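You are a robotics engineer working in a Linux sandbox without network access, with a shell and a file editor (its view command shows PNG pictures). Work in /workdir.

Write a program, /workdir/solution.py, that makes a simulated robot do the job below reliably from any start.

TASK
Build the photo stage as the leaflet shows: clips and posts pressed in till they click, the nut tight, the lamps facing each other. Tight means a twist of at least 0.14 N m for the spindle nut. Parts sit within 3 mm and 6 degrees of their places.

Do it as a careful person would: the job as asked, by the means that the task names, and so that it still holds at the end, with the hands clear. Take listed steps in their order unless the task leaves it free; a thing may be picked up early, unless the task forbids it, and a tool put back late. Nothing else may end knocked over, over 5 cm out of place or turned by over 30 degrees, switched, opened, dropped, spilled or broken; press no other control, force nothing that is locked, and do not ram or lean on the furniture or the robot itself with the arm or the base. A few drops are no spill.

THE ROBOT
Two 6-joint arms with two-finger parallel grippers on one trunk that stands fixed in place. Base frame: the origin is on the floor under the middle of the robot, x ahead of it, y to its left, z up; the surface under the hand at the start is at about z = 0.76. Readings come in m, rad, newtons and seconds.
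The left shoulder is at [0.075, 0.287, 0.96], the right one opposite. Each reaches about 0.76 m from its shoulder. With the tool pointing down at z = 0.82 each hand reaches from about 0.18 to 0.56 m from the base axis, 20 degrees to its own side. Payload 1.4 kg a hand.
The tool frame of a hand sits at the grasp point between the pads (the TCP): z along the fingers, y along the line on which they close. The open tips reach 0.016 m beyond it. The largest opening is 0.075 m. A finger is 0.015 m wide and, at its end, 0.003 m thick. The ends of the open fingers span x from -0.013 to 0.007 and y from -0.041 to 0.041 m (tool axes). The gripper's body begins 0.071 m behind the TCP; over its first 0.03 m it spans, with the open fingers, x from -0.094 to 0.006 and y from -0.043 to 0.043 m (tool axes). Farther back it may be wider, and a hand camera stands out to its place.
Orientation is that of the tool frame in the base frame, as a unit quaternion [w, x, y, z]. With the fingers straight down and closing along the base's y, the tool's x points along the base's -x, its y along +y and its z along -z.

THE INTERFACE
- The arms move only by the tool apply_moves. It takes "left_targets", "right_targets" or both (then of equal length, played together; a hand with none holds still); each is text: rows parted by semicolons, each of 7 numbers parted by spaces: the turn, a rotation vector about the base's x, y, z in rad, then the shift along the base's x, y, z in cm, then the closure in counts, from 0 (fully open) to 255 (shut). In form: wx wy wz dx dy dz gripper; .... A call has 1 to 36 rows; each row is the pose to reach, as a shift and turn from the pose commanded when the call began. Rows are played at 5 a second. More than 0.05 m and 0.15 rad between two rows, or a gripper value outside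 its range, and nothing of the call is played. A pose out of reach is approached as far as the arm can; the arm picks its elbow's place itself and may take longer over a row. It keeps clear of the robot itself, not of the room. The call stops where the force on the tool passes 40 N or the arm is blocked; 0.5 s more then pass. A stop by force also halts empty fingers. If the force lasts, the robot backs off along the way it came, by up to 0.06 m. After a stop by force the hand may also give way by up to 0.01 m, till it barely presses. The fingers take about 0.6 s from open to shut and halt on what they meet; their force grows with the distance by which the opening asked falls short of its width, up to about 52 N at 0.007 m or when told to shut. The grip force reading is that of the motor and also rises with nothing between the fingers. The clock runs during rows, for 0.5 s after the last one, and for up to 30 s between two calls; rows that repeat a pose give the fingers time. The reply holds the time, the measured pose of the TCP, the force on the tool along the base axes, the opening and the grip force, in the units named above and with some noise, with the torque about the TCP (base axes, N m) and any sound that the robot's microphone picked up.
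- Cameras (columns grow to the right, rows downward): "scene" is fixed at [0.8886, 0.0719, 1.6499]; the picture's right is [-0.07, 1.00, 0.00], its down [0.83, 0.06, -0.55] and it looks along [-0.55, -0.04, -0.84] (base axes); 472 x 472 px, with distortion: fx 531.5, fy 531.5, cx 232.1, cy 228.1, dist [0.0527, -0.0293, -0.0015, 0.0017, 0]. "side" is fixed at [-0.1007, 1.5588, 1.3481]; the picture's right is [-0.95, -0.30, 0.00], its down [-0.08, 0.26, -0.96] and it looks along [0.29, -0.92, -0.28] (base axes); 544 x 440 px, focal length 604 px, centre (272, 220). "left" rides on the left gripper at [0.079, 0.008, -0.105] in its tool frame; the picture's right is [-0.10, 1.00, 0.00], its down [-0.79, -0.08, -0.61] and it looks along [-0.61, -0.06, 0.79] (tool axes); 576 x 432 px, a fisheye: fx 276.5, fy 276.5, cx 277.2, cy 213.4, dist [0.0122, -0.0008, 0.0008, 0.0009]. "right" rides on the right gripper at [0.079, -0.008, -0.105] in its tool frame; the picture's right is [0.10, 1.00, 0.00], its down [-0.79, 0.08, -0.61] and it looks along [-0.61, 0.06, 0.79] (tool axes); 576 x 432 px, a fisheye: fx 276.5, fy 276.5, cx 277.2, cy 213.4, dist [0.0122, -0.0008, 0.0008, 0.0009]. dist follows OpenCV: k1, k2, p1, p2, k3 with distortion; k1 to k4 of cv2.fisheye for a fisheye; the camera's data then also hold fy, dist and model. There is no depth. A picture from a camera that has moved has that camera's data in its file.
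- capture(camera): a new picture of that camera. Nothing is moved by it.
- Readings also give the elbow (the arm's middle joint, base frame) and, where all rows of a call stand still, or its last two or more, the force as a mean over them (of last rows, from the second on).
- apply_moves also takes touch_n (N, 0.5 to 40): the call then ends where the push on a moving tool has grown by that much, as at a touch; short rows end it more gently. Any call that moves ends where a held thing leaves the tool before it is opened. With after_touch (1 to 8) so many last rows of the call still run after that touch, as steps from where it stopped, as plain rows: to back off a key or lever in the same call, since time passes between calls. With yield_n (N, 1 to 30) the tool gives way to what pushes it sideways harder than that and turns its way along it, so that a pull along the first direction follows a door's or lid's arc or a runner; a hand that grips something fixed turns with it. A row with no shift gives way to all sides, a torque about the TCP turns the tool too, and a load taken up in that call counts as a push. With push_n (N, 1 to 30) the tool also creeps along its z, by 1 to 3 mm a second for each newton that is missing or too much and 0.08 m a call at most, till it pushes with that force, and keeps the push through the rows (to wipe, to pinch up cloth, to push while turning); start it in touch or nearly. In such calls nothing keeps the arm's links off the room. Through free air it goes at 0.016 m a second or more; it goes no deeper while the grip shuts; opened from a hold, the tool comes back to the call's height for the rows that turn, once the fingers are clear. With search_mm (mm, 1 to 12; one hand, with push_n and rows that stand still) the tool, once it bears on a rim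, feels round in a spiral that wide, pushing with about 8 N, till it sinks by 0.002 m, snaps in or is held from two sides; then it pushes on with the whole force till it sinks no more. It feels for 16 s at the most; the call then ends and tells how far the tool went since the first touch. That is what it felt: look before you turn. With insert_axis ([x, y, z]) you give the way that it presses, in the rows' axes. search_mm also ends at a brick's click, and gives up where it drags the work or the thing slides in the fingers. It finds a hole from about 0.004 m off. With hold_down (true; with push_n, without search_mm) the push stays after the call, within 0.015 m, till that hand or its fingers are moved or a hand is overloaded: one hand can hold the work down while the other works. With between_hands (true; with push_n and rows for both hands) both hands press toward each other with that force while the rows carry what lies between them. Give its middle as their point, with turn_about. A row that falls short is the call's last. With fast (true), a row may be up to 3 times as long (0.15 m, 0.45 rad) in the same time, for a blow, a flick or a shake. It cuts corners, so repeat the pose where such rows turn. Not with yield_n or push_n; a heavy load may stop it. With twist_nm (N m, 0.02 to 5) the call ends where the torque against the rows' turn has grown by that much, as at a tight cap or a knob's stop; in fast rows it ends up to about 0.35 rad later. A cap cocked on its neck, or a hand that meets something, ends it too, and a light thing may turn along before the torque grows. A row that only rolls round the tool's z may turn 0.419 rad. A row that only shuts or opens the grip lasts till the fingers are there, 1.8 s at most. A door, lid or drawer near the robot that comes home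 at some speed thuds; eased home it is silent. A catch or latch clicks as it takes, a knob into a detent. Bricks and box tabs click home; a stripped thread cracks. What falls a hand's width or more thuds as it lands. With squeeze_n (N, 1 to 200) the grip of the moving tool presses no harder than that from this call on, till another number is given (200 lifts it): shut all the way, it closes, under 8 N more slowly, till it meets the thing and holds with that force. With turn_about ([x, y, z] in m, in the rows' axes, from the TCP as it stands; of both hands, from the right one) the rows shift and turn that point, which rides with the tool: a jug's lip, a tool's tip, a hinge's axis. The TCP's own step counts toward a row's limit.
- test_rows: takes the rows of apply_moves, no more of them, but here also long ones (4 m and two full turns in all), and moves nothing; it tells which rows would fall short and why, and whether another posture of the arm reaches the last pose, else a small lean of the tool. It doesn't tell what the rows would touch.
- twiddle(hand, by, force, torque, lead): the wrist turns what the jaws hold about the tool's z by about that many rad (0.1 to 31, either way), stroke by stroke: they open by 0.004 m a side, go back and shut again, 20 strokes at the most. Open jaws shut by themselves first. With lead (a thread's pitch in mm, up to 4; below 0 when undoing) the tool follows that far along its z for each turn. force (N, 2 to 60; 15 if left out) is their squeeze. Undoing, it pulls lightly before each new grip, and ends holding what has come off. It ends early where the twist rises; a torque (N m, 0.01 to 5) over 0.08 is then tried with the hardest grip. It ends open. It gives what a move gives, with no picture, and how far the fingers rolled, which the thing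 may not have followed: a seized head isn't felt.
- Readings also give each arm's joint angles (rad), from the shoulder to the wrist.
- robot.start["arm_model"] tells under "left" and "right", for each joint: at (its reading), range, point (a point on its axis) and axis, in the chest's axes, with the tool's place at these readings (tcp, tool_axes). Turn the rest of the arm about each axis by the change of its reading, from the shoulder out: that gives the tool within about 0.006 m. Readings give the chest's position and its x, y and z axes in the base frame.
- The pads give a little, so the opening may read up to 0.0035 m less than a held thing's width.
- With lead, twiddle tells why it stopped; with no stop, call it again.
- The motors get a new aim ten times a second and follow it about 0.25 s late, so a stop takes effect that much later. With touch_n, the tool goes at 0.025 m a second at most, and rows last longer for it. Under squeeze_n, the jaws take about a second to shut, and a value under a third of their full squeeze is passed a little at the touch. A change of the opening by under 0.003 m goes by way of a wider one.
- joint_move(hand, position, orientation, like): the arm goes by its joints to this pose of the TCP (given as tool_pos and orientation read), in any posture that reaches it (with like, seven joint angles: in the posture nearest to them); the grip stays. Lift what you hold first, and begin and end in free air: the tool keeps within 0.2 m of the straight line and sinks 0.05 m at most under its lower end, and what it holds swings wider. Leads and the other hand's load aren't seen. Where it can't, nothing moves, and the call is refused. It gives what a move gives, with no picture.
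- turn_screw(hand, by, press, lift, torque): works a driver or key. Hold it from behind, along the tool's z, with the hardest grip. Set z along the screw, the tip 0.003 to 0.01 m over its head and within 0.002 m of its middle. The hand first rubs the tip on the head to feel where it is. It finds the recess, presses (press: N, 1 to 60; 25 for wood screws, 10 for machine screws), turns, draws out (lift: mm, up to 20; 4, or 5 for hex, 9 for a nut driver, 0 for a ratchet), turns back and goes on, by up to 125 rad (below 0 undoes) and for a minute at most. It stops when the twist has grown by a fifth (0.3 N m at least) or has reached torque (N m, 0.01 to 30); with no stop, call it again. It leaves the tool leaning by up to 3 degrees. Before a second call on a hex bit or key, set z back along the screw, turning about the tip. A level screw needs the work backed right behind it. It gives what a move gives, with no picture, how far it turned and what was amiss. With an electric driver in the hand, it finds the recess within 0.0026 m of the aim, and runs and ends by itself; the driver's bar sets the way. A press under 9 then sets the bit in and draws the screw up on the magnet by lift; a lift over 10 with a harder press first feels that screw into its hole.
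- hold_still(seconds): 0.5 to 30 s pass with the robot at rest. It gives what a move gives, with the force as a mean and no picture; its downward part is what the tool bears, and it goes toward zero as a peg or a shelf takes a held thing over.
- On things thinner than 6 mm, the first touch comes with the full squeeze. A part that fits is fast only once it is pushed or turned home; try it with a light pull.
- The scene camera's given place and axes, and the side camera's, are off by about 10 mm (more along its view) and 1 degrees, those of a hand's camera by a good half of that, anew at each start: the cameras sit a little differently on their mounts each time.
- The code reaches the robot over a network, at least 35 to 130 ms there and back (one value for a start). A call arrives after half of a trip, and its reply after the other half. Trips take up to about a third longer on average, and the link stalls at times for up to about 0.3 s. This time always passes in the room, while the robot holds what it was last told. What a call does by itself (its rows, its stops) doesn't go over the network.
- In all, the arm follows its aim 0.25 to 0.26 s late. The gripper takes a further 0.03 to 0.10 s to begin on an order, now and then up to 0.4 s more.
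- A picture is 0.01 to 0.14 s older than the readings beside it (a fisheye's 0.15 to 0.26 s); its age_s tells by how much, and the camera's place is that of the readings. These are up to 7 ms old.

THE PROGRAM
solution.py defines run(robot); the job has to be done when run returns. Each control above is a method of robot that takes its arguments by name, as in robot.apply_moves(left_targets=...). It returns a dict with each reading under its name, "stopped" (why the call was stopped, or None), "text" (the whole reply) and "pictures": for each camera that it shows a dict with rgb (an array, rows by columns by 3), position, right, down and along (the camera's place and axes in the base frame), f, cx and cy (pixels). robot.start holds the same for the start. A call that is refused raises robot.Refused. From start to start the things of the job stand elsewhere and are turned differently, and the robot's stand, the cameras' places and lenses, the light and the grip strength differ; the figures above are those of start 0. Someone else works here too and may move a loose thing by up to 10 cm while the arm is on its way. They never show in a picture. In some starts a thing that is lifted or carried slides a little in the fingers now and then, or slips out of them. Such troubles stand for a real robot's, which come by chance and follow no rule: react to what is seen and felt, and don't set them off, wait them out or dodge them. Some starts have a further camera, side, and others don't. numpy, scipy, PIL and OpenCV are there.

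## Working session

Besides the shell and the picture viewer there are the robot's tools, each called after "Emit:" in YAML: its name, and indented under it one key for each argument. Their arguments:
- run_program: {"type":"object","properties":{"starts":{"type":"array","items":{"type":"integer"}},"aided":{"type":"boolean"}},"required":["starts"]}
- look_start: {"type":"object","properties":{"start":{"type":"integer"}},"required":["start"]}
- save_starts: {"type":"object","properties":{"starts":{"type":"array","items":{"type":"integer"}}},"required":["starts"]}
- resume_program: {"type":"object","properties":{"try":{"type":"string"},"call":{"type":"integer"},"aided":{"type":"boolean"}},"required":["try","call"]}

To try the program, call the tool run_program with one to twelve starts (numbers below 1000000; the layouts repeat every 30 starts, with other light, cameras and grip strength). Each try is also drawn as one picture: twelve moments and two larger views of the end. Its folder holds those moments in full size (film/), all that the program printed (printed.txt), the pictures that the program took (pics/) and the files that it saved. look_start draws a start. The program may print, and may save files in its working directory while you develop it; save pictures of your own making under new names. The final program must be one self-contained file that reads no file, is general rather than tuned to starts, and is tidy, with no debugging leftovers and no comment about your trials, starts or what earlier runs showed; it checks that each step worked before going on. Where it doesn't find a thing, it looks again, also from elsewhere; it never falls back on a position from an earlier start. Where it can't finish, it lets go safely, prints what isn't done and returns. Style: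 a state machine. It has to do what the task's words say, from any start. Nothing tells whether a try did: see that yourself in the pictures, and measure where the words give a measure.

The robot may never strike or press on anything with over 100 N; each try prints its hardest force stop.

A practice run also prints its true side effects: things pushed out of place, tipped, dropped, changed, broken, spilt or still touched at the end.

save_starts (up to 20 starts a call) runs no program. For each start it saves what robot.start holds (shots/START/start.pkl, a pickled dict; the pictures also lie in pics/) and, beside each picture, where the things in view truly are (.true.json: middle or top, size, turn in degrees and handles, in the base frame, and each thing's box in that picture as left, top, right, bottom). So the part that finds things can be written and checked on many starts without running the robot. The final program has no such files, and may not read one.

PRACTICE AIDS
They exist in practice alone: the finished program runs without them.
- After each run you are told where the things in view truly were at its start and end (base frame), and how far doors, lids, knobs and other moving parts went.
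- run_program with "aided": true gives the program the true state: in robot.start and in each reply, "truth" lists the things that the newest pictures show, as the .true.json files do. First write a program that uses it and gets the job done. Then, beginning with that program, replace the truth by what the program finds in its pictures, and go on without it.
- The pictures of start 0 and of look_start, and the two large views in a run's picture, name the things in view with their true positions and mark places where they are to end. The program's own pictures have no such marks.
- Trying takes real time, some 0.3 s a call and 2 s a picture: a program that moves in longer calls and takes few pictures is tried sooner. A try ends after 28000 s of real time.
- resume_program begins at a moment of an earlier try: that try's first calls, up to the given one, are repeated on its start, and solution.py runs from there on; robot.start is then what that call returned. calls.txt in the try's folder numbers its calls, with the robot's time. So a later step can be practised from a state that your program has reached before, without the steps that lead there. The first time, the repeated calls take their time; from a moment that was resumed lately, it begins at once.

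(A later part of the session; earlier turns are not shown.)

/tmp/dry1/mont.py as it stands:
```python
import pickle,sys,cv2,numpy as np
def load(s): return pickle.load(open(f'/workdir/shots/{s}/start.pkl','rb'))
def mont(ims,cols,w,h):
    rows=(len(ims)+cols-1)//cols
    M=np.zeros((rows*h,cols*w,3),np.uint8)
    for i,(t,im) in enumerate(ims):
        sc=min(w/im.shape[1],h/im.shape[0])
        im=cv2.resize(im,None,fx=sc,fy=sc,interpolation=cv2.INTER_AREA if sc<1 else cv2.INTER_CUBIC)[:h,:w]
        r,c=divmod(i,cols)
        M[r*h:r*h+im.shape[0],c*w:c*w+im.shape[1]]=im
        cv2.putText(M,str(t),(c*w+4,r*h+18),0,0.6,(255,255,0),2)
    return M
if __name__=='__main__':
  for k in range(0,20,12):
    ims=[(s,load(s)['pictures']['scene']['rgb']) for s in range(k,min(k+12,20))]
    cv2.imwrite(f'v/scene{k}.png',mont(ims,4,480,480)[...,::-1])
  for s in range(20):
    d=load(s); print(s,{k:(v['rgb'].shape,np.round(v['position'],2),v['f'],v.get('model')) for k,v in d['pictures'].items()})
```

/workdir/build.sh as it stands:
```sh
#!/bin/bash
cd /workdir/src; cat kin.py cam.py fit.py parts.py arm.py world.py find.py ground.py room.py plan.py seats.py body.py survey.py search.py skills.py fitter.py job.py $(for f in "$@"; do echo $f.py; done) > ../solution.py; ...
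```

```bash
cd /workdir; cat src/room.py src/survey.py src/search.py
```

```text
# ---------------------------------------------------------------- keeping clear

# the robot's stand, with the berth that the arms keep round it
STAND = [box('black', (-90, 183), (-450, 450), (790, 885)), box('black', (-90, 12), (-70, 70), (885, 1600))]
STAND += [Disc('black', 48, 860, 1000, (60, y)) for y in (-300, 300)]
RAISE = np.array([0, -1.0, 0, 1.0, 0, 0])


@functools.lru_cache(None)
def hand_balls(hand, width):
    """Balls (x, y, z, radius) that fill a hand, in its tool frame; the width is in mm."""
    balls = []
    for z in (16, 12, 8, 3, -3, -10, -18, -27, -37, -48, -60, -70):
        back, thick = max(-6 - (16 - z) * 0.885, -80), np.interp(z, (-70, -44, -14, 16), (27, 21, 8.5, 2.8))
        for x in np.linspace(back, 6.3, int((6.3 - back) / (6 + (16 - z) / 11)) + 1):
            balls += [(x, s * (width / 2 + y), z, 0) for s in (-1, 1) for y in (0, thick)]
    balls += [(x, y, -81, 12.5) for x in np.linspace(-85, -3, 6) for y in np.linspace(-37, 37, 6)]
    balls += [(-44, 0, z, 35) for z in (-110, -138, -166)] + [(x, 0, -116, 10) for x in range(-5, 75, 15)]
    balls.append((86, 8 * SIDE[hand], -114, 22))
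    return np.array(balls) / 1000


def moved(T, balls):
    return np.c_[apply(T, balls[:, :3]), balls[:, 3]]


def balls_gap(A, B):
    return (cdist(A[:, :3], B[:, :3]) - A[:, 3:] - B[:, 3]).min()


def arms_gap(A, B):
    """The gap between the balls of two arms; the robot keeps a wide berth round its long links, the last ten balls."""
    gaps = cdist(A[:, :3], B[:, :3]) - A[:, 3:] - B[:, 3]
    return min(gaps.min(), min(gaps[-10:].min(), gaps[:, -10:].min()) - 0.04)


def arm_balls(hand, q):
    """Balls along the wrist and the forearm, then five along the upper arm."""
    P, axes, _ = chain(hand, q)
    links = [[P[4] + 0.04 * axes[4], (P[3] + P[4]) / 2], np.linspace(P[3], P[2], 6)[:-1], np.linspace(P[2], P[1], 6)[:-1]]
    return np.c_[np.concatenate(links), np.full(12, 0.036)]


class Room:
    """What one hand has to keep clear of, as things stand now; "but" leaves things out."""

    def __init__(self, world, hand, but=(), other=True):
        self.world, self.hand = world, hand
        bodies = [(STAND, np.eye(4))]
        bodies += [(t.solids, world.pose(t)) for t in world.things if t.found and t.parent != hand and t not in but]
        self.solids = [(s, inv(T)) for solids, T in bodies for s in solids if s.thick]
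        self.middles = np.array([apply(inv(T), s.middle) for s, T in self.solids])
        self.sizes = np.array([s.size for s, _ in self.solids])
        self.load = [np.pad(apply(t.T, t.kind.skin), ((0, 0), (0, 1))) for t in world.things
                     if t.found and t.parent == hand and t not in but]
        self.other = None
        if other:
            mate = world.arms[OTHER[hand]]
            self.other = self.balls(mate.hand, mate.q, world.tool(mate.hand), mate.width)

    def balls(self, hand, q, T, width, load=()):
        return np.concatenate([moved(T, b) for b in [hand_balls(hand, round(width * 1000))] + list(load)]
                              + [arm_balls(hand, q)])

    def clearance(self, q, width, T=None, far=0.03):
        """The least gap between the hand with its load and anything else, up to far."""
        T = self.world.rough_tool(self.hand, q) if T is None else T
        balls = self.balls(self.hand, q, T, width, self.load)
        P, r = balls[:-5, :3], balls[:-5, 3]
        least = min(far, (P[:, 2] - r).min() - TABLE, balls_gap(balls[:-12], balls[-5:]))
        near = cdist(self.middles, P) - r - self.sizes[:, None] < least
        for i in np.flatnonzero(near.any(1)):
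            solid, into = self.solids[i]
            least = min(least, (solid.depth(apply(into, P[near[i]])) - r[near[i]]).min())
        if self.other is not None and balls_gap(balls[::-3], self.other[::-3]) < 0.12 + far:
            least = min(least, arms_gap(balls, self.other) - 0.003)
        return least

    @staticmethod
    def all_along(a, b, test):
        """Whether a test holds all the way from some joint angles to others."""
        n = int(np.abs((b - a) * [0.6, 0.6, 0.5, 0.3, 0.25, 0.15]).sum() / 0.02) + 2
        return test(b) and all(test(a + (b - a) * i / n) for i in sorted(range(1, n), key=lambda i: -(i & -i)))

    def route(self, a, b, width, berth):
        """Corners of a free way between two sets of joint angles, or None. It may be as tight as its ends are,
        but away from them it widens to the berth if it can."""
        ends = []
        for q in (a, b):
            room = self.clearance(q, width)
            ends.append((self.world.rough_tool(self.hand, q), min(0.8 * room, 0.02) if room > 0 else 1.3 * room - 0.001))

        def roomy(q):
            T = self.world.rough_tool(self.hand, q)
            need = min([berth] + [least + widening * np.dot(gap(T, end), (1, 0.1)) for end, least in ends])
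            return self.clearance(q, width, T, berth) >= need

        for widening, tries in ((0.25, 150), (0.1, 200), (0.03, 200), (0.0, 500)):
            way = grow(a, b, lambda p, q: leeway(q) > -0.03 and self.all_along(p, q, roomy), tries)
            if way:
                return way
        return None


def grow(a, b, free, tries):
    """Grows trees of free moves from two sets of joint angles, first upward and then by chance, till they meet."""
    if free(a, b):
        return [a, b]
    trees = [[[q]] + [[q, q + i * RAISE] for i in (0.15, 0.35, 0.6) if free(q, q + i * RAISE)] for q in (a, b)]
    for first, last in sorted(itertools.product(*trees), key=lambda ends: ends[1][-1][3] + ends[0][-1][3]):
        if free(first[-1], last[-1]):
            return first + last[::-1]
    rng = np.random.default_rng(0)
    for i in range(tries):
        tree, others = trees[i % 2], trees[1 - i % 2]
        branch = tree[rng.integers(len(tree))]
        q = branch[-1] + rng.choice([0.1, 0.2, 0.4]) * (rng.normal(0, 1, 6) + 0.4 * RAISE)
        if leeway(q) > 0.03 and free(branch[-1], q):
            tree.append(branch + [q])
            other = min(others, key=lambda way: np.abs(way[-1] - q)[:5].sum())
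            if free(q, other[-1]):
                way = (tree[-1] + other[::-1])[::1 - 2 * (i % 2)]
                for k in range(len(way) - 2, 0, -1):
                    if free(way[k - 1], way[k + 1]):
                        del way[k]
                return way
    return None


def viewpoints(world, hand, target, near, far, rng, count, leans=(-0.5, 0.7), aside=0.2):
    """Joint angles and tool poses from which a hand's camera has a point in the free part of its picture."""
    out = np.arctan2(*(target - shoulder(hand))[1::-1])
    for _ in range(count):
        R = tool_pose((0, 0, 0), out + rng.uniform(-1.8, 1.8), rng.uniform(*leans))[:3, :3] @ rx(rng.uniform(-0.4, 0.4))
        ray = R @ unit([-rng.uniform(0.12, 0.36), rng.uniform(-aside, aside), 1])
        T = pose(R, target - ray * rng.uniform(near, far) - R @ MOUNTS[hand][:3, 3])
        q = world.joints_for(hand, T, False)
        if leeway(q) > 0.08:
            yield q, T


# ---------------------------------------------------------------- getting one's bearings

class Surveyor(Body):
    """Learns the arms' errors from pictures of the base."""

    def __init__(self, robot):
        super().__init__(robot)
        self.base, self.board = self.world.add('base'), self.world.add('board')
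        self.shots, self.grasp = [], None

    def calibrate_mount(self, hand):
        for lean, y in ((1.0, 0.25), (1.2, 0.4), (0.8, 0.15), (1.4, 0.3)):
            self.travel_to(hand, tool_pose([0.42, y * SIDE[hand], 1.1], 0, lean))
            if self.world.check_mount(self.look(hand)):
                return

    def sight_base(self, view, searching):
        """Takes in the base from a picture; searching, also where it is far from where it was thought to be."""
        world, base, cam = self.world, self.base, self.world.camera(view.hand)
        matches = [world.match(view, base)] if base.found else []
        if searching and not any(m.quality > 0.75 for m in matches):
            for T in base_guesses(view, cam):
                guess = fit(view, cam, base.solids, T, spread(2, 1, 3, 5), world.bodies(base))
                if guess.quality > 0.6 and not base.found:
                    world.put(base, None, pose(rz(heading_of(guess.T)), np.r_[guess.T[:2, 3], BASE_TOP]),
                              spread(0.05, 10, 50, 0.3))
                if guess.quality > 0.6:
                    matches.append(world.match(view, base, guess.T, False))
        best = max(matches, key=lambda m: m.quality, default=None)
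        if best is None or best.quality < 0.6 or best.count < 60:
            return False
        world.believe(view, base, best)
        return True

    def shoot(self, hand):
        """A picture that is kept, with the arm's state, to be gone over again."""
        view = self.look(hand)
        self.shots.append((view, {h: copy.copy(arm) for h, arm in self.arms.items()}))
        return view

    def overlook(self, hand, target, near=0.28):
        """Goes high over a place, to look down on it as steeply as may be; tells whether it could."""
        room = Room(self.world, hand, other=False)
        views = [(unit(target - (T @ MOUNTS[hand])[:3, 3])[2] + 0.1 * abs(q[5]), q)
                 for q, T in viewpoints(self.world, hand, target, near, near + 0.09, self.chance, 500, (-0.1, 0.7))
                 if T[2, 3] > 0.95]
        for _, q in sorted(views, key=lambda view: view[0]):
            if room.clearance(q, OPENING, far=0.05) > 0.04:
                self.park(OTHER[hand])
                self.travel(hand, q, OPENING)
                return True
        return False

    def find_base(self, hand):
        """Looks down on the table here and there until the base shows."""
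        places = [np.array([x, y, BASE_TOP]) for x, y in ((0.47, 0.1), (0.47, -0.05), (0.47, 0.25), (0.35, 0.1),
                                                          (0.58, 0.1), (0.45, -0.2), (0.4, 0.35))]
        for place in [self.base.T[:3, 3]] * self.base.found + places:
            if self.overlook(hand, place, 0.33) and self.sight_base(self.shoot(hand), True):
                return
        raise Trouble('the base is not to be seen')

    def calibrate(self, hand, count=7):
        """Looks at the base from postures that lie far apart."""
        self.find_base(hand)
        room, middle = Room(self.world, hand), self.base.T[:3, 3]
        choices = [q for q, T in viewpoints(self.world, hand, middle, 0.24, 0.36, self.chance, 400)
                   if T[2, 3] > 0.94 and T[0, 3] < middle[0] + 0.03 and room.clearance(q, OPENING, far=0.05) > 0.04]
        tried, taken, scale = [self.arms[hand].q], 1, np.array([2, 1.5, 1.5, 1, 1, 0.5])
        while taken < count and len(tried) < 2 * count and choices:
            tried.append(choices.pop(cdist(choices * scale, tried * scale).min(1).argmax()))
            self.travel(hand, tried[-1])
            taken += self.sight_base(self.shoot(hand), True)
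        if taken < 4:
            raise Trouble('too few pictures of the base')

    def review(self):
        """Goes over the kept pictures again, now that the errors are roughly known."""
        world, now = self.world, dict(self.arms)
        for hand in HANDS:
            k = np.delete(world.k[hand], MOUNT)
            world.P[k], world.P[:, k] = 0, 0
            world.P[k, k] = (np.delete(ARM_SPREAD, MOUNT) * 0.7) ** 2
        world.put(self.base, None, self.base.T, spread(0.05, 1, 5, 0.3))
        for searching in (True, False):
            for view, arms in self.shots:
                self.arms.update(arms)
                world.age()
                self.sight_base(view, searching)
                self.place(view)
        self.arms.update(now)
        world.age()

    def survey(self, places):
        """Pictures from over some places, each taken by the nearer hand if it can."""
        views = []
        for place in sorted(places, key=lambda place: place[1]):
            for hand in sorted(HANDS, key=lambda hand: np.linalg.norm(shoulder(hand) - place)):
                if self.overlook(hand, place):
                    views.append(self.look(hand))
                    self.sight_base(views[-1], False)
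                    self.place(views[-1])
                    break
        return views


# ---------------------------------------------------------------- finding the kit and its parts

# kind: (paint, height of its patch, radius of the patch's hole, radius of the patch)
PATCHES = {'ring': ('blue', 0.009, 0.0121, 0.0235), 'platter': ('white', 0.005, 0, 0.06), 'nut': ('brass', 0.008, 0, 0.013),
           'plinth': ('red', 0.02, 0, 0.027), 'clip': ('yellow', 0.012, 0, 0.015), 'orange': ('orange', 0.005, 0, 0.022),
           'blue': ('blue', 0.005, 0, 0.022)}
# kind: (height of its outline, half its length, half its width)
OBLONGS = {'lamp': (0.034, 0.018, 0.023), 'post': (0.008, 0.04, 0.007)}
# where the racks hold things, in the board's frame (mm, degrees)
RACKED = {'post': ((112, -172, 2.5, 0), (112, -208, 2.5, 0)), 'orange': ((35, -261, 0, 90),), 'blue': ((35, -197, 0, 90),),
          'backdrop': ((55, 293, 0, 0),)}
# the least score at which a guess is believed, in the order in which the kinds are looked for
LEAST = {'backdrop': 0.7, 'post': 0.4, 'orange': 0.75, 'blue': 0.75, 'platter': 0.55, 'plinth': 0.85, 'ring': 0.5,
         'clip': 0.8, 'nut': 0.7, 'lamp': 0.55, 'base': 0.4, 'board': 0.2}
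# by how much more a guess has to score for the search to end
SURE = 1.25
# the turns that leave a lamp's outer box as it is, no turn first
FLIPS = [pose(R, KINDS['lamp'].middle - R @ KINDS['lamp'].middle)
         for R in (rz(a * np.pi) @ ry(b * np.pi / 2) for a in range(2) for b in range(4))]
# places to look at, in the board's frame
SURVEY = ((-0.1, 0.1, 0), (-0.08, 0.27, 0), (0.12, 0.24, 0), (-0.1, -0.1, 0), (-0.08, -0.28, 0), (0.12, -0.22, 0))


class Finder(Surveyor):
    """Finds the kit and its parts in pictures."""

    def standing(self, but=None):
        return [(t.solids, self.world.pose(t)) for t in self.world.things
                if t.found and t is not but and t.parent not in HANDS]

    def bearers(self):
        return [(t.solids, self.world.pose(t)) for t in self.world.things
                if t.found and (t in (self.base, self.board) or t.parent is self.base and t.name == 'platter')]

    def occupied(self, kind, T):
        middle = apply(T, kind.middle)
        return any(s.depth(apply(inv(self.world.pose(t)), middle)) < 0.004
                   for t in self.world.things if t.found and t.kind.holds and (t.parent is None or t.kind is kind)
                   for s in t.solids)

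    def find_board(self, views):
        ground, kind = Ground(views, WHOLE_TABLE, cell=0.005), self.board.kind
        others, guesses = self.standing(self.board), []
        for point, yaw, _ in ground.peaks(ground.racks(), 2, 0.04):
            T = pose(rz(yaw), np.r_[point[:2], BOARD])
            some = zip(*(best_views(views, apply(T, s.middle), others, 3) for s in kind.solids[1:4]))
            some = [view for three in some for view in three]
            slid = [Guess(kind, T @ pose(None, (0, y, 0)), spread(0.1, 1.5, 4, 0.5)) for y in np.arange(-3, 4) * 0.008]
            guesses += [likeliest(slid, some, others)] if some else []
        best = max(guesses, key=lambda guess: guess.score, default=None)
        if best is not None and best.score > LEAST['board']:
            self.world.put(self.board, None, best.T, spread(0.1, 0.3, 1.5, 0.5))

    def in_nest(self, thing, views, seats):
        """Guesses at a thing in the racks' places and in some seats."""
        racks = [self.world.pose(self.board) @ pose(rz(np.radians(yaw)), np.array([x, y, z]) / 1000)
                 for x, y, z, yaw in RACKED.get(thing.name, ())]
        others, cov = self.standing(thing), spread(0.7 if thing.name == 'post' else 2.5, 1, 2.2, 0.7)
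        nests = [(T, best_views(views, apply(T, thing.kind.middle), others, 5)) for T in racks + list(seats)]
        return [likeliest([Guess(thing.kind, T, cov)], some, others) for T, some in nests if some]

    def lying_at(self, thing, views, point, yaws=None):
        """The best guess at a thing that lies about a point: in its usual ways, else in any."""
        kind, others, best = thing.kind, self.standing(thing), []
        some = best_views(views, point + 0.012 * UP, others, 5)
        usual = 1 if thing.name in ('lamp', 'plinth') else len(kind.rests)
        for rests, handicap in ((kind.rests[:usual], 0.0), (kind.rests[usual:], 0.07)):
            if some and rests and not any(guess.score > SURE * LEAST[thing.name] for guess in best):
                guesses = []
                for rest in rests:
                    period = 2 * np.pi / (len(kind.turns) if abs(rest[2, 2]) > 0.9 else 1)
                    for yaw in np.arange(0, period - 0.01, np.pi / 6) if yaws is None else yaws:
                        cov = about(spread(5, 9 if yaws is None else 6, 2.5, 3), -rz(yaw) @ rest[:3, :3] @ kind.middle)
                        guesses.append(Guess(kind, pose(rz(yaw), point) @ rest, cov, handicap))
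                flat = likeliest(guesses, some, others)
                cov = about(spread(14, 6, 2, 3), -flat.T[:3, :3] @ kind.middle)
                best += [flat, likeliest([Guess(kind, flat.T, cov, handicap + 0.02)], some, others)]
        best = max(best, key=lambda guess: guess.score, default=None)
        return self.faces_told(best, others) if best and kind.marks else best

    @staticmethod
    def faces_told(guess, others):
        """A guess at a lamp, turned the way round that its marks show, or else upright."""
        def odd(flip):
            return (guess.T @ flip)[2, 2] < 0.7

        kind, views = guess.kind, [view for view, _ in guess.fits]
        flip = max(FLIPS, key=lambda flip: np.mean([kind.marking(view, T @ flip, others) for view, T in guess.fits])
                   - 0.3 * odd(flip))
        cov = about(spread(2, 2, 1, 1), -(guess.T @ flip)[:3, :3] @ kind.middle)
        return likeliest([Guess(kind, guess.T @ flip, cov, 0.04 * odd(flip))], views, others)

    def on_table(self, thing, views, area, wanted):
        """Guesses at a thing that lies somewhere in an area, until so many are sure. One far from the board,
        or in one picture alone, is likelier to be something else."""
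        world, ground, guesses = self.world, Ground(views, area, self.bearers()), []
        if thing.name in OBLONGS:
            votes = ground.oblongs(OBLONGS[thing.name][0], OBLONGS[thing.name][1:])
        elif thing.name in PATCHES:
            votes = ground.spots(*PATCHES[thing.name])
        else:
            return []
        taken = [(apply(world.pose(t), t.kind.middle), min(0.8 * t.kind.size, 0.02)) for t in world.things
                 if t.found and t.kind.holds]
        for point, yaw, _ in ground.peaks(votes, 7 if thing.name in OBLONGS else 4, 0.025, taken):
            sure = [apply(guess.T, guess.kind.middle) for guess in guesses if guess.score > SURE * LEAST[thing.name]]
            if len(sure) < wanted and all(np.linalg.norm(point[:2] - other[:2]) > 0.02 for other in sure):
                guess = self.lying_at(thing, views, point, yaw + np.arange(4) * np.pi / 2 if thing.name in OBLONGS else None)
                if guess:
                    beyond = np.abs(apply(inv(self.board.T), point)[:2]) - (0.16, 0.32)
                    guess.handicap += max(np.linalg.norm(np.maximum(beyond, 0)) - 0.11, 0) + 0.06 * (len(guess.fits) < 2)
                    guesses.append(guess)
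        return guesses

    def settle(self, thing, guess):
        """Notes a thing as found; one that lies about flat on a level ground is taken to lie just so."""
        kind, T, cov = thing.kind, guess.T, guess.cov + spread(0.5, 1, 1.5, 1)
        for rest, turn in itertools.product(kind.rests, kind.turns):
            up = guess.T[:3, :3] @ (rest @ turn)[2, :3]
            R = rot(np.cross(up, UP)) @ guess.T[:3, :3]
            flat = pose(R, apply(guess.T, kind.middle) - R @ kind.middle)
            if up[2] > np.cos(0.07):
                points = apply(flat, kind.skin)
                floor = floor_at(self.bearers(), points[:, :2])
                clear = points[:, 2].min() - floor.max()
                if abs(clear) < 0.004 and np.mean(floor > floor.max() - 0.001) > 0.8:
                    T, cov = shifted(flat, -clear * UP), spread(0.4, 2, 2, 0.5)
                break
        self.world.put(thing, None, T, cov)
        thing.votes = 0.0

    def find(self, name, views, area, seats=(), leniency=1.0):
        """Looks for the missing things of one kind, first where they belong and then in an area."""
        missing = [t for t in self.world.things if t.name == name and not t.found]
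        for search in (lambda: self.in_nest(missing[0], views, seats),
                       lambda: self.on_table(missing[0], views, area, len(missing))):
            for guess in sorted(search() if missing else [], key=lambda guess: -guess.score):
                if missing and guess.score > leniency * LEAST[name] and not self.occupied(guess.kind, guess.T):
                    self.settle(missing.pop(0), guess)

    def find_all(self, views=(), seats=(), leniency=1.0, scatter=0.0):
        """Looks over the whole kit, for the board and for all that is missing."""
        places = SURVEY + scatter * self.chance.uniform(-1, 1, (len(SURVEY), 3)) * [1, 1, 0]
        middle = self.board.T if self.board.found else shifted(self.base.T, (BOARD - BASE_TOP) * UP)
        views = list(views) + self.survey(apply(middle, places))
        self.find_board(views)
        if not self.board.found:
            raise Trouble('the board is not to be seen')
        for name in LEAST:
            self.find(name, views, WHOLE_TABLE, [T for kind, T in seats if kind == name], leniency)

    def seek(self, thing, seat):
        """Looks for a thing around where it was last, then all over the table, again and again."""
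        last = apply(thing.T, thing.kind.middle)
        if last[2] > TABLE - 0.02:
            turns = self.chance.uniform(0, 2) + np.arange(3) * 2.1
            views = self.survey([np.r_[last[:2], BOARD] + 0.08 * rz(turn)[:, 0] for turn in turns])
            self.find(thing.name, views, (last[:2] - 0.14, last[:2] + 0.14), [seat])
        for leniency in (1.0, 0.8):
            if not thing.found:
                self.find_all((), [(thing.name, seat)], leniency, 0.06)
        if not thing.found:
            raise Trouble('the %s is not to be found' % thing.name)

    def observe(self, view, thing, move=None):
        """Takes in a thing from a picture if it shows there; by the spread move, if it clearly fits better so."""
        def shows(match):
            return match.quality >= 0.5 and match.count >= 20 and match.score > 0.63 * LEAST[thing.name]

        match = self.world.match(view, thing)
        if move is not None:
            other = self.world.match(view, thing, move=move)
            if shows(other) and other.score > 1.1 * match.score + 0.04:
                self.world.loosen(thing, move)
                match = other
        if shows(match):
            self.world.believe(view, thing, match)
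            if thing.kind.marks and self.mistaken(view, thing):
                raise Trouble('the lamp is not the way round that it seemed')
        return shows(match)

    def mistaken(self, view, thing):
        """Sums up, picture by picture, which way round a bare lamp's marks show it; turns it so once that is clear."""
        if any(t.parent is thing or t.parent in HANDS for t in self.world.things if t is not thing):
            return False
        self.place(view)
        T, others = self.world.pose(thing), self.standing(thing)
        marks = np.array([thing.kind.marking(view, T @ flip, others) for flip in FLIPS])
        thing.votes = np.maximum(0.8 * thing.votes + marks - marks[0], -1)
        if thing.votes.max() < 0.9:
            return False
        flip = FLIPS[thing.votes.argmax()]
        thing.T, thing.votes = thing.T @ flip, 0.0
        if thing.parent in HANDS:
            self.grasp = self.grasp.turned(inv(flip))
        return True
```

```bash
cd /workdir; cat src/rec.py fake.py
```

```text
# ---- dev only
import resource,pickle,time,traceback,io,zlib,base64
class Rec:
    def __init__(s,robot):
        s.r=robot; s.start=robot.start; s.Refused=robot.Refused; s.log=[]; s.n=0; s.t0=time.time(); s.t=0; s.out=open('trace.txt','w')
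    def __getattr__(s,name):
        f=getattr(s.r,name)
        def call(**kw):
            try: r=f(**kw)
            except s.Refused as e:
                s.say('REFUSED',name,e); raise
            s.n+=1; s.t=r.get('time',s.t)
            k={a:b for a,b in r.items() if a not in('pictures','text') and (a!='truth' or name=='capture')}
            k['pictures']={c:{a:b for a,b in p.items() if a!='rgb'} for c,p in r.get('pictures',{}).items()}
            s.log.append(dict(n=s.n,name=name,kw=kw,reply=k))
            if r.get('stopped') or any('reach' in a for a in r): s.say('STOP',r.get('stopped'),[a for a in r if 'reach' in a])
            if r.get('heard'): s.say('HEARD',r['heard'])
            return r
        return call
    def say(s,*a):
        print(s.n,'%.0f'%s.t,*a,file=s.out); s.out.flush()
    def note(s,**kw): s.log.append(dict(n=s.n,name='note',**kw))
    def save(s): pickle.dump(s.log,open('log.pkl','wb'))
REC=[None]; DEPTH=[0]
def say(*a): REC[0].say('  '*DEPTH[0]+' '.join(map(str,a)))
def fmt(x):
    if isinstance(x,Step): return x.title
    if isinstance(x,Thing): return x.name
    if isinstance(x,Option): return 'Opt(%s %.2f w%.0f z%s%s at %s)'%(x.hand,x.cost,x.grasp.width*1000,fmt((x.pose@x.grasp.T)[:3,2]),' rough'*x.grasp.rough,fmt(x.pose[:3,3]))
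    if isinstance(x,Plan): return 'Plan(%s, %s, %s)'%(fmt(x.take),x.way,fmt(x.then))
    if isinstance(x,View): return 'view#%s'%getattr(x,'n','')
    if isinstance(x,np.ndarray): return np.array2string(x[:3,3] if x.shape==(4,4) else x,precision=4,suppress_small=True,threshold=8,max_line_width=200)
    if isinstance(x,(float,np.floating)): return '%.4g'%x
    if isinstance(x,(tuple,list)): return '('+','.join(map(fmt,x[:6]))+')'
    if isinstance(x,(Grasp,Guess,map)): return type(x).__name__
    return str(x)
def trace(cls,name,after=None):
    f=getattr(cls,name)
    def g(self,*a,**k):
        DEPTH[0]+=1; n0=REC[0].n
        try: r=f(self,*a,**k)
        except Exception as e:
            DEPTH[0]-=1; say('[%d]'%n0,name,fmt(a),'RAISED',repr(e)); raise
        DEPTH[0]-=1; say('[%d]'%n0,name,fmt(a),'->',fmt(r),after(self,*a) if after else ''); return r
    setattr(cls,name,g)
def where(self,*a):
    st=self.step
    if st is None or st.thing is None or not st.thing.found: return ''
    e=offset(self.world.pose(st.thing),nearest_turn(st.thing.kind,self.goal(st),self.world.pose(st.thing)))
    return '| off deg %s mm %s'%(np.degrees(e[:3]).round(1),(e[3:]*1000).round(1))
def held(self,hand,*a):
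    return where(self)+' strain %s'%(self.arms[hand].strain*STIFFNESS).round(2)
_send=Arm.send
def send(self,aims,grip=None,**o):
    q0=self.q; r=_send(self,aims,grip,**o)
    self.robot.note(kind='send',hand=self.hand,q0=q0,q=self.q,aim=self.aim,rows=len(aims),width=self.width,f=self.reply[self.hand+'_wrist_force'],t=self.reply[self.hand+'_ft_torque'])
    return r
Arm.send=send
_look=Body.look
def look(self,hand):
    v=_look(self,hand); w=self.world; v.n=self.robot.n; self.robot.pics=getattr(self.robot,'pics',0)+1 if 'pics' in self.robot.__dict__ else 1
    say('look',hand,'pic',self.robot.pics)
    self.robot.note(kind='look',hand=hand,tag=None,cam=w.camera(hand),tools={h:w.tool(h) for h in HANDS},
          arms={h:{k:x for k,x in a.__dict__.items() if k not in('robot','reply','mate')} for h,a in self.arms.items()},errors=copy.deepcopy(w.errors),
          things=[(t.name,t.found,t.parent if not isinstance(t.parent,Thing) else w.things.index(t.parent),t.T.copy(),w.pose(t)) for t in w.things])
    return v
Body.look=look
_match=World.match
def match(self,view,thing,start=None,search=True,move=None):
    m=_match(self,view,thing,start,search,move); e=offset(m.T,self.pose(thing))
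    say('  match',thing.name,'loose'*(move is not None),'q %.2f n %d s %.2f'%(m.quality,m.count,m.score),np.degrees(e[:3]).round(1),(e[3:]*1000).round(1))
    REC[0].note(kind='match',view=getattr(view,'n',0),thing=thing.name,index=self.things.index(thing),T=m.T,T0=self.pose(thing),cam=self.camera(view.hand),score=m.score,quality=m.quality,loose=move is not None)
    return m
World.match=match
_settle=Finder.settle
def settle(self,thing,guess):
    _settle(self,thing,guess); say('found',thing.name,'%.2f'%guess.score,fmt(apply(thing.T,thing.kind.middle)),'z',fmt(thing.T[:3,2]),'x',fmt(thing.T[:3,0]))
Finder.settle=settle
for n in ('grip','put_down','hand_over','set_aside','watch','check_mount','mistaken','press_top','examine','fault','find_all','seek','tighten','stroke','find_board','calibrate','set_right','way_to','find_base','back_off','centre','bother','park','shove','pinch'):
    trace(World if n=='check_mount' else Job,n)
for n in ('land','enter','slide_home','start_thread','aim_at','sight','insert'): trace(Job,n,where)
for n in ('dip','push','reach','touch_down'): trace(Job,n,held)
trace(Job,'close_on',lambda s,t,h,g:'width %.1f of %.1f'%(s.arms[h].width*1000,g.width*1000))
trace(Job,'best_stroke'); trace(Planner,'plan')
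class Freezer(pickle.Pickler):
    def persistent_id(s,o):
        if o is REC[0]: return ('robot',)
        if isinstance(o,type) and globals().get(o.__name__) is o: return ('class',o.__name__)
        for n,k in KINDS.items():
            if o is k: return ('kind',n)
            if o is k.solids: return ('solids',n)
        if isinstance(o,dict) and 'pictures' in o: return ('reply',)
        if isinstance(o,View): return ('none',)
class Thawer(pickle.Unpickler):
    def persistent_load(s,p):
        return {'robot':lambda:REC[0],'class':lambda:globals()[p[1]],'kind':lambda:KINDS[p[1]],'solids':lambda:KINDS[p[1]].solids,'reply':lambda:REC[0].start,'none':lambda:None}[p[0]]()
def freeze(x):
    b=io.BytesIO(); Freezer(b).dump(x); return zlib.compress(b.getvalue(),1)
def thaw(b): return Thawer(io.BytesIO(zlib.decompress(b))).load()
RESUME=None; STOP_AFTER=None; SKIP=(); LIMIT=3500
def skipping(job):
    for hand in HANDS:
        if job.load(hand): job.set_aside(job.load(hand))
    job.retreating()
    bad=[job.step]
    for s in job.steps:
        if s.host in bad or any(m in bad for m in s.marks) or s.name=='plinth' and any(b.name=='nut' for b in bad) or s.name=='platter' and any(b.name=='ring' for b in bad): bad.append(s)
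    for s in bad: s.done=True; s.skipped=True; print('SKIPPED',s.title)
    return job.choosing
def run(robot):
    rec=REC[0]=Rec(robot)
    if RESUME: job,state=thaw(base64.b64decode(RESUME)); state=getattr(job,state); [a.read(robot.start) for a in job.arms.values()]
    else: job=Job(rec); state=job.starting
    for s in job.steps:
        if s.title in SKIP: s.done=s.skipped=True
    try:
        while state:
            name=state.__name__
            if name=='giving_up' and job.step and not getattr(job.step,'skipped',0) and rec.t<LIMIT: state=functools.partial(skipping,job); name='skipping'
            if name=='checking' and any(getattr(s,'skipped',0) for s in job.steps): state,name=job.leaving,'leaving'
            if rec.t>LIMIT and name in('planning','verifying'): print('TIME'); state,name=job.giving_up,'giving_up'
            say('==',name,fmt(job.step),'wall %.0f cpu %.0f mem %.0f'%(time.time()-rec.t0,time.process_time(),resource.getrusage(0).ru_maxrss/1024))
            if not job.shots and name not in('starting','skipping'): rec.note(kind='state',state=name,step=fmt(job.step),job=freeze((job,name)))
            if name=='finishing':
                print('%s %.0f;'%(job.step.title,rec.t),end=' '); rec.save()
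                if job.step.title==STOP_AFTER: break
            try: state=state()
            except (Trouble,rec.Refused) as trouble:
                say('TROUBLE',trouble); state=job.troubled(state,trouble)
    except Exception:
        print(traceback.format_exc()[-900:]); say(traceback.format_exc())
    print('undone',[s.title for s in job.steps if not s.done or getattr(s,'skipped',0)],'calls',rec.n,'t',round(rec.t),'wall',round(time.time()-rec.t0))
    rec.save()
"""rough stand-in for the robot, for dry runs"""
import numpy as np,pickle,json,sys,time,os,cv2
import solution as Z
from mont import load
def truth(s):
    T={}
    for c in ['scene','left','right','side']:
        try: d=json.load(open(f'/workdir/shots/{s}/pics/000_{c}.true.json'))
        except: continue
        for t in d['things']: T[(t['name'],tuple(t['centre']))]=t
    return list(T.values())
KIND={'bearing ring':'ring','white platter':'platter','spindle nut':'nut','red plinth':'plinth','lamp post':'post','yellow card clip':'clip','lamp head':'lamp','orange filter':'orange','blue filter':'blue','green backdrop':'backdrop'}
def true_pose(t):
    n=KIND[t['name']];K=Z.KINDS[n];yaw=np.radians(t['yaw'])
    if n=='clip' and t['tilt']>60:
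        return Z.pose(Z.rz(yaw),t['centre'][:2]+[t['foot_top_z'][0]])@K.rests[2 if t['foot_top_z'][1]-t['foot_top_z'][0]>.0225 else 1]
    return Z.pose(Z.rz(yaw),t['centre'][:2]+[max(t['foot_top_z'][0],Z.BOARD if t['tilt']>3 else 0)])
class Fake:
    class Refused(Exception): pass
    def __init__(s,n):
        s.start=load(n); tr=s.start['truth']=truth(n); s.t=0; s.rng=np.random.default_rng(n); s.npic=0; s.run=0; s.text=''
        s.q={h:Z.joints_of(h,s.start[h+'_joint angles']) for h in Z.HANDS}; s.aim=dict(s.q); s.w={h:.075 for h in Z.HANDS}
        s.off={h:s.rng.normal(0,.02,6) for h in Z.HANDS}; s.held={h:None for h in Z.HANDS}
        b=[t for t in tr if t['name']=='stage base'][0]; s.B=Z.pose(Z.rz(np.radians(b['yaw']+90)),b['centre'][:2]+[.788])
        b=[t for t in tr if 'backdrop' in t['name']][0]; K=Z.pose(Z.rz(np.radians(b['yaw'])),b['centre'][:2]+[Z.BOARD])@Z.pose(None,[-.055,-.293,0])
        s.things=[['base',s.B],['board',K]]+[[KIND[t['name']],true_pose(t)] for t in tr if t['name'] in KIND]
        s.steps=Z.leaflet_steps(); s.rays={}
        for st in s.steps: st.P=(st.host.P if st.host else s.B)@st.seat
    def tool(s,h,q=None): return Z.forward(h,(s.q[h] if q is None else q)+s.off[h])
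    def reply(s):
        r=dict(stopped=None,time=s.t,pictures={},text='',heard=s.text); s.text=''
        for h in Z.HANDS:
            band=Z.FRICTION; lag=s.aim[h]-s.q[h]; play=np.clip(lag/np.array([0.005, 0.025, 0.02, 0.02, 0.012, 0.012]),-1,1)
            q=s.q[h]-Z.ARM_ERRORS[Z.GIVE]*Z.weight_torque(h,s.q[h])-Z.ARM_ERRORS[Z.PLAY]*play
            T=Z.forward(h,q);x,y,z,w=Z.Rotation.from_matrix(T[:3,:3]).as_quat();k=Z.SIDE[h]
            r.update({h+'_tool_pos':T[:3,3],h+'_orientation':[w,x,y,z],h+'_width':s.w[h]-.001*(s.held[h] is not None),h+'_wrist_force':[0,0,0],h+'_ft_torque':[0,0,0],h+'_finger_force':0,h+'_joint angles':[-k*q[0],q[1],0,q[2],q[3],k*q[4]+np.pi/2,k*q[5]]})
        return r
    def joint_move(s,hand,position,orientation):
        w,x,y,z=orientation; s.aim[hand]=Z.inverse(hand,Z.pose(Z.Rotation.from_quat([x,y,z,w]).as_matrix(),position)); return s.reply()
    def hold_still(s,seconds): s.t+=seconds; return s.reply()
    def twiddle(s,**k): r=s.reply(); r['stopped']='twist'; return r
    def move(s,h):
        q=s.q[h]; shift=Z.ARM_ERRORS[Z.GIVE]*Z.weight_torque(h,q); a=s.aim[h]+shift
        ahead,back=Z.FRICTION+Z.FRICTION_PER_NM*np.abs(Z.weight_torque(h,q))+np.abs(Z.ARM_ERRORS[Z.PLAY]); n=s.rng.normal(0,1,6)*[.0013,.0023,.0033,.003,.002,.002]
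        new=np.where(a-q>ahead*1.12,a-ahead+n,np.where(q-a>back*1.12,a+back+n,q))
        if s.held[h]:
            th,G=s.held[h]; P=s.tool(h)@G; N=s.tool(h,new)@G
            for st in s.steps:
                if st.name!=th[0]: continue
                d=P[:3,3]-st.P[:3,3]; e=N[:3,3]-st.P[:3,3]; low=st.entry if st.name=='nut' and 0 else 0
                if st.name=='nut' and np.linalg.norm(d[:2])<.002 and (d[2]<st.entry+.0003 or s.run>0):
                    turn=-Z.rotvec(N[:3,:3]@P[:3,:3].T)[2]
                    if s.run>.5 or turn>.01:
                        turn=min(turn,39-s.run); s.run+=turn
                        N=Z.pose(Z.rz(-turn)@P[:3,:3],st.P[:3,3]+[0,0,st.entry*(1-s.run/39)]); new=Z.inverse(h,N@Z.inv(G))-s.off[h]; continue
                    elif e[2]<d[2]: new=q; continue
                if np.linalg.norm(d[:2])<.008 and -.003<d[2]<st.entry+.02:
                    if d[2]>st.entry+1e-5 and e[2]<st.entry: new=q+(new-q)*(d[2]-st.entry)/(d[2]-e[2])
                    elif d[2]<st.entry+1e-5:
                        J=Z.jacobian(h,q+s.off[h]); way=np.linalg.solve(J,[0,0,0,0,0,-1.]); f=way@(Z.STIFFNESS*(a-q)); fr=np.abs(way)@(Z.STIFFNESS*(ahead if f>0 else back))*.8
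                        dz=np.sign(f)*max(abs(f)-fr,0)/(way@(Z.STIFFNESS*way))
                        if np.linalg.norm(d[:2])>.0013 and d[2]>st.entry-.0005:
                            if e[2]<d[2]: new=q
                        else:
                            if f-fr>2 and d[2]<.001 and st.fix=='click' and not hasattr(st,'clicked'): s.text+='a click'; st.clicked=1
                            new=q+way*min(dz,d[2])+np.linalg.solve(J,np.r_[0,0,0,-d[:2],0])
        def low(q):
            T=s.tool(h,q); z=Z.apply(T,[(x,y,.016) for x in(-.006,.0063) for y in (-.01,.01)])[:,2].min()
            if s.held[h]: z=min(z,Z.apply(T@s.held[h][1],Z.KINDS[s.held[h][0][0]].skin)[:,2].min())
            return z
        if low(new)<.7655 and low(new)<low(q): new=q+(new-q)*np.clip((low(q)-.7655)/(low(q)-low(new)),0,1)
        s.q[h]=new
        if s.held[h]: s.held[h][0][1]=s.tool(h)@s.held[h][1]
    def grip(s,h,w):
        T=s.tool(h)
        if s.held[h]:
            if w>s.w[h]+.001: s.held[h]=None; s.w[h]=w
            return
        if w<s.w[h]:
            for th in s.things[2:]:
                K=Z.KINDS[th[0]]; G=Z.inv(T)@th[1]; ys=np.linspace(-s.w[h]/2,s.w[h]/2,151); P=np.array([(x,y,z) for x in(-.003,.003) for z in(.004,.009,.014) for y in ys])
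                ins=np.min([so.depth(Z.apply(Z.inv(G),P)) for so in K.solids],0)<0
                if ins.any() and np.ptp(P[ins,1])>w:
                    s.w[h]=np.ptp(P[ins,1])+.0005; G[1,3]-=(P[ins,1].max()+P[ins,1].min())/2; s.held[h]=(th,G); return
        s.w[h]=w
    def apply_moves(s,**k):
        for h in Z.HANDS:
            if h+'_targets' in k:
                rows=np.array([r.split() for r in k[h+'_targets'].split(';')],float); A=Z.forward(h,s.aim[h]); last=A; s.t+=.2*len(rows)+.5; assert len(rows)<=36
                for r in rows:
                    T=Z.nudged(A,r[:6]*[1,1,1,.01,.01,.01]); g=Z.gap(T,last); last=T; assert g[0]<.05 and g[1]<.15
                    s.aim[h]=Z.inverse(h,T); s.move(h); s.grip(h,.075*(1-r[6]/255))
        return s.reply()
    def capture(s,camera):
        p=dict(s.start['pictures'][camera]); v=Z.View(p); s.npic+=1
        cam=s.tool(camera)@Z.MOUNTS[camera] if camera in Z.HANDS else v.T
        if camera not in s.rays: s.rays[camera]=v.bearing(np.stack(np.meshgrid(np.arange(v.w),np.arange(v.h)),-1).reshape(-1,2))
        bodies=[([Z.box('finger',(190,1200),(-900,900),(700,760))],np.eye(4))]+[(Z.KINDS[n].solids,T) for n,T in s.things]+[(Z.finger_solids(round(s.w[h]*1000)),s.tool(h)) for h in Z.HANDS]
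        d,paint,nrm,which=Z.cast(bodies,cam[:3,3],s.rays[camera]@cam[:3,:3].T)
        im=Z.PAINT_RGB[paint]*(0.7+0.3*nrm@Z.unit([.3,.2,1]))[:,None]; im[which==0]=(70,55,45); im[which<0]=170
        p['rgb']=cv2.GaussianBlur(im.reshape(v.h,v.w,3),(0,0),.8).clip(0,255).astype(np.uint8)
        if os.environ.get('PICS'): cv2.imwrite('/workdir/pics/%03d.png'%s.npic,p['rgb'][...,::-1])
        r=dict(pictures={camera:p}); return r
if __name__=='__main__':
    Z.World.check_mount=lambda s,v:True
    os.makedirs('/tmp/f'+sys.argv[1],exist_ok=True); os.chdir('/tmp/f'+sys.argv[1])
    f=Fake(int(sys.argv[1])); t0=time.time()
    Z.run(f); print('robot time',round(f.t),'pictures',f.npic,'cpu',round(time.time()-t0))
    for st in f.steps:
        c=[T for n,T in f.things if n==st.name]; T=min(c,key=lambda T:Z.gap(T,st.P)[0]); print(st.title,round(Z.gap(T,st.P)[0]*1000,1),end='; ')
```

```bash
cd /workdir; ./build.sh rec; (timeout 560 python fake.py 6 > /tmp/fake6.txt 2>&1 &) ; timeout 560 python fake.py 13 > /tmp/fake13.txt 2>&1; sleep 5; cat /tmp/fake6.txt; echo; cat /tmp/fake13.txt; grep TROUBLE /tmp/f6/trace.txt /tmp/f13/trace.txt
```

```text
bearing ring 242; platter 306; spindle nut 679; plinth 729; left clip 834; right clip 895; left post 946; right post 1016; left lamp 1090; right lamp 1138; orange filter 1203; blue filter 1274; backdrop 1335; undone [] calls 775 t 1355 wall 402
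robot time 1355 pictures 101 cpu 402
bearing ring 0.0; platter 0.0; spindle nut 0.0; plinth 0.0; left clip 0.0; right clip 0.0; left post 0.0; right post 0.0; left lamp 0.0; right lamp 0.0; orange filter 0.0; blue filter 0.0; backdrop 0.0; 
bearing ring 233; platter 290; spindle nut 648; plinth 695; left clip 792; right clip 844; left post 902; right post 962; left lamp 1050; right lamp 1128; orange filter 1195; blue filter 1261; backdrop 1317; blue filter 1360; undone [] calls 783 t 1369 wall 433
robot time 1369 pictures 105 cpu 434
bearing ring 0.0; platter 0.0; spindle nut 0.0; plinth 0.0; left clip 0.0; right clip 0.0; left post 0.0; right post 0.0; left lamp 0.0; right lamp 0.0; orange filter 0.0; blue filter 0.0; backdrop 0.0; 
```

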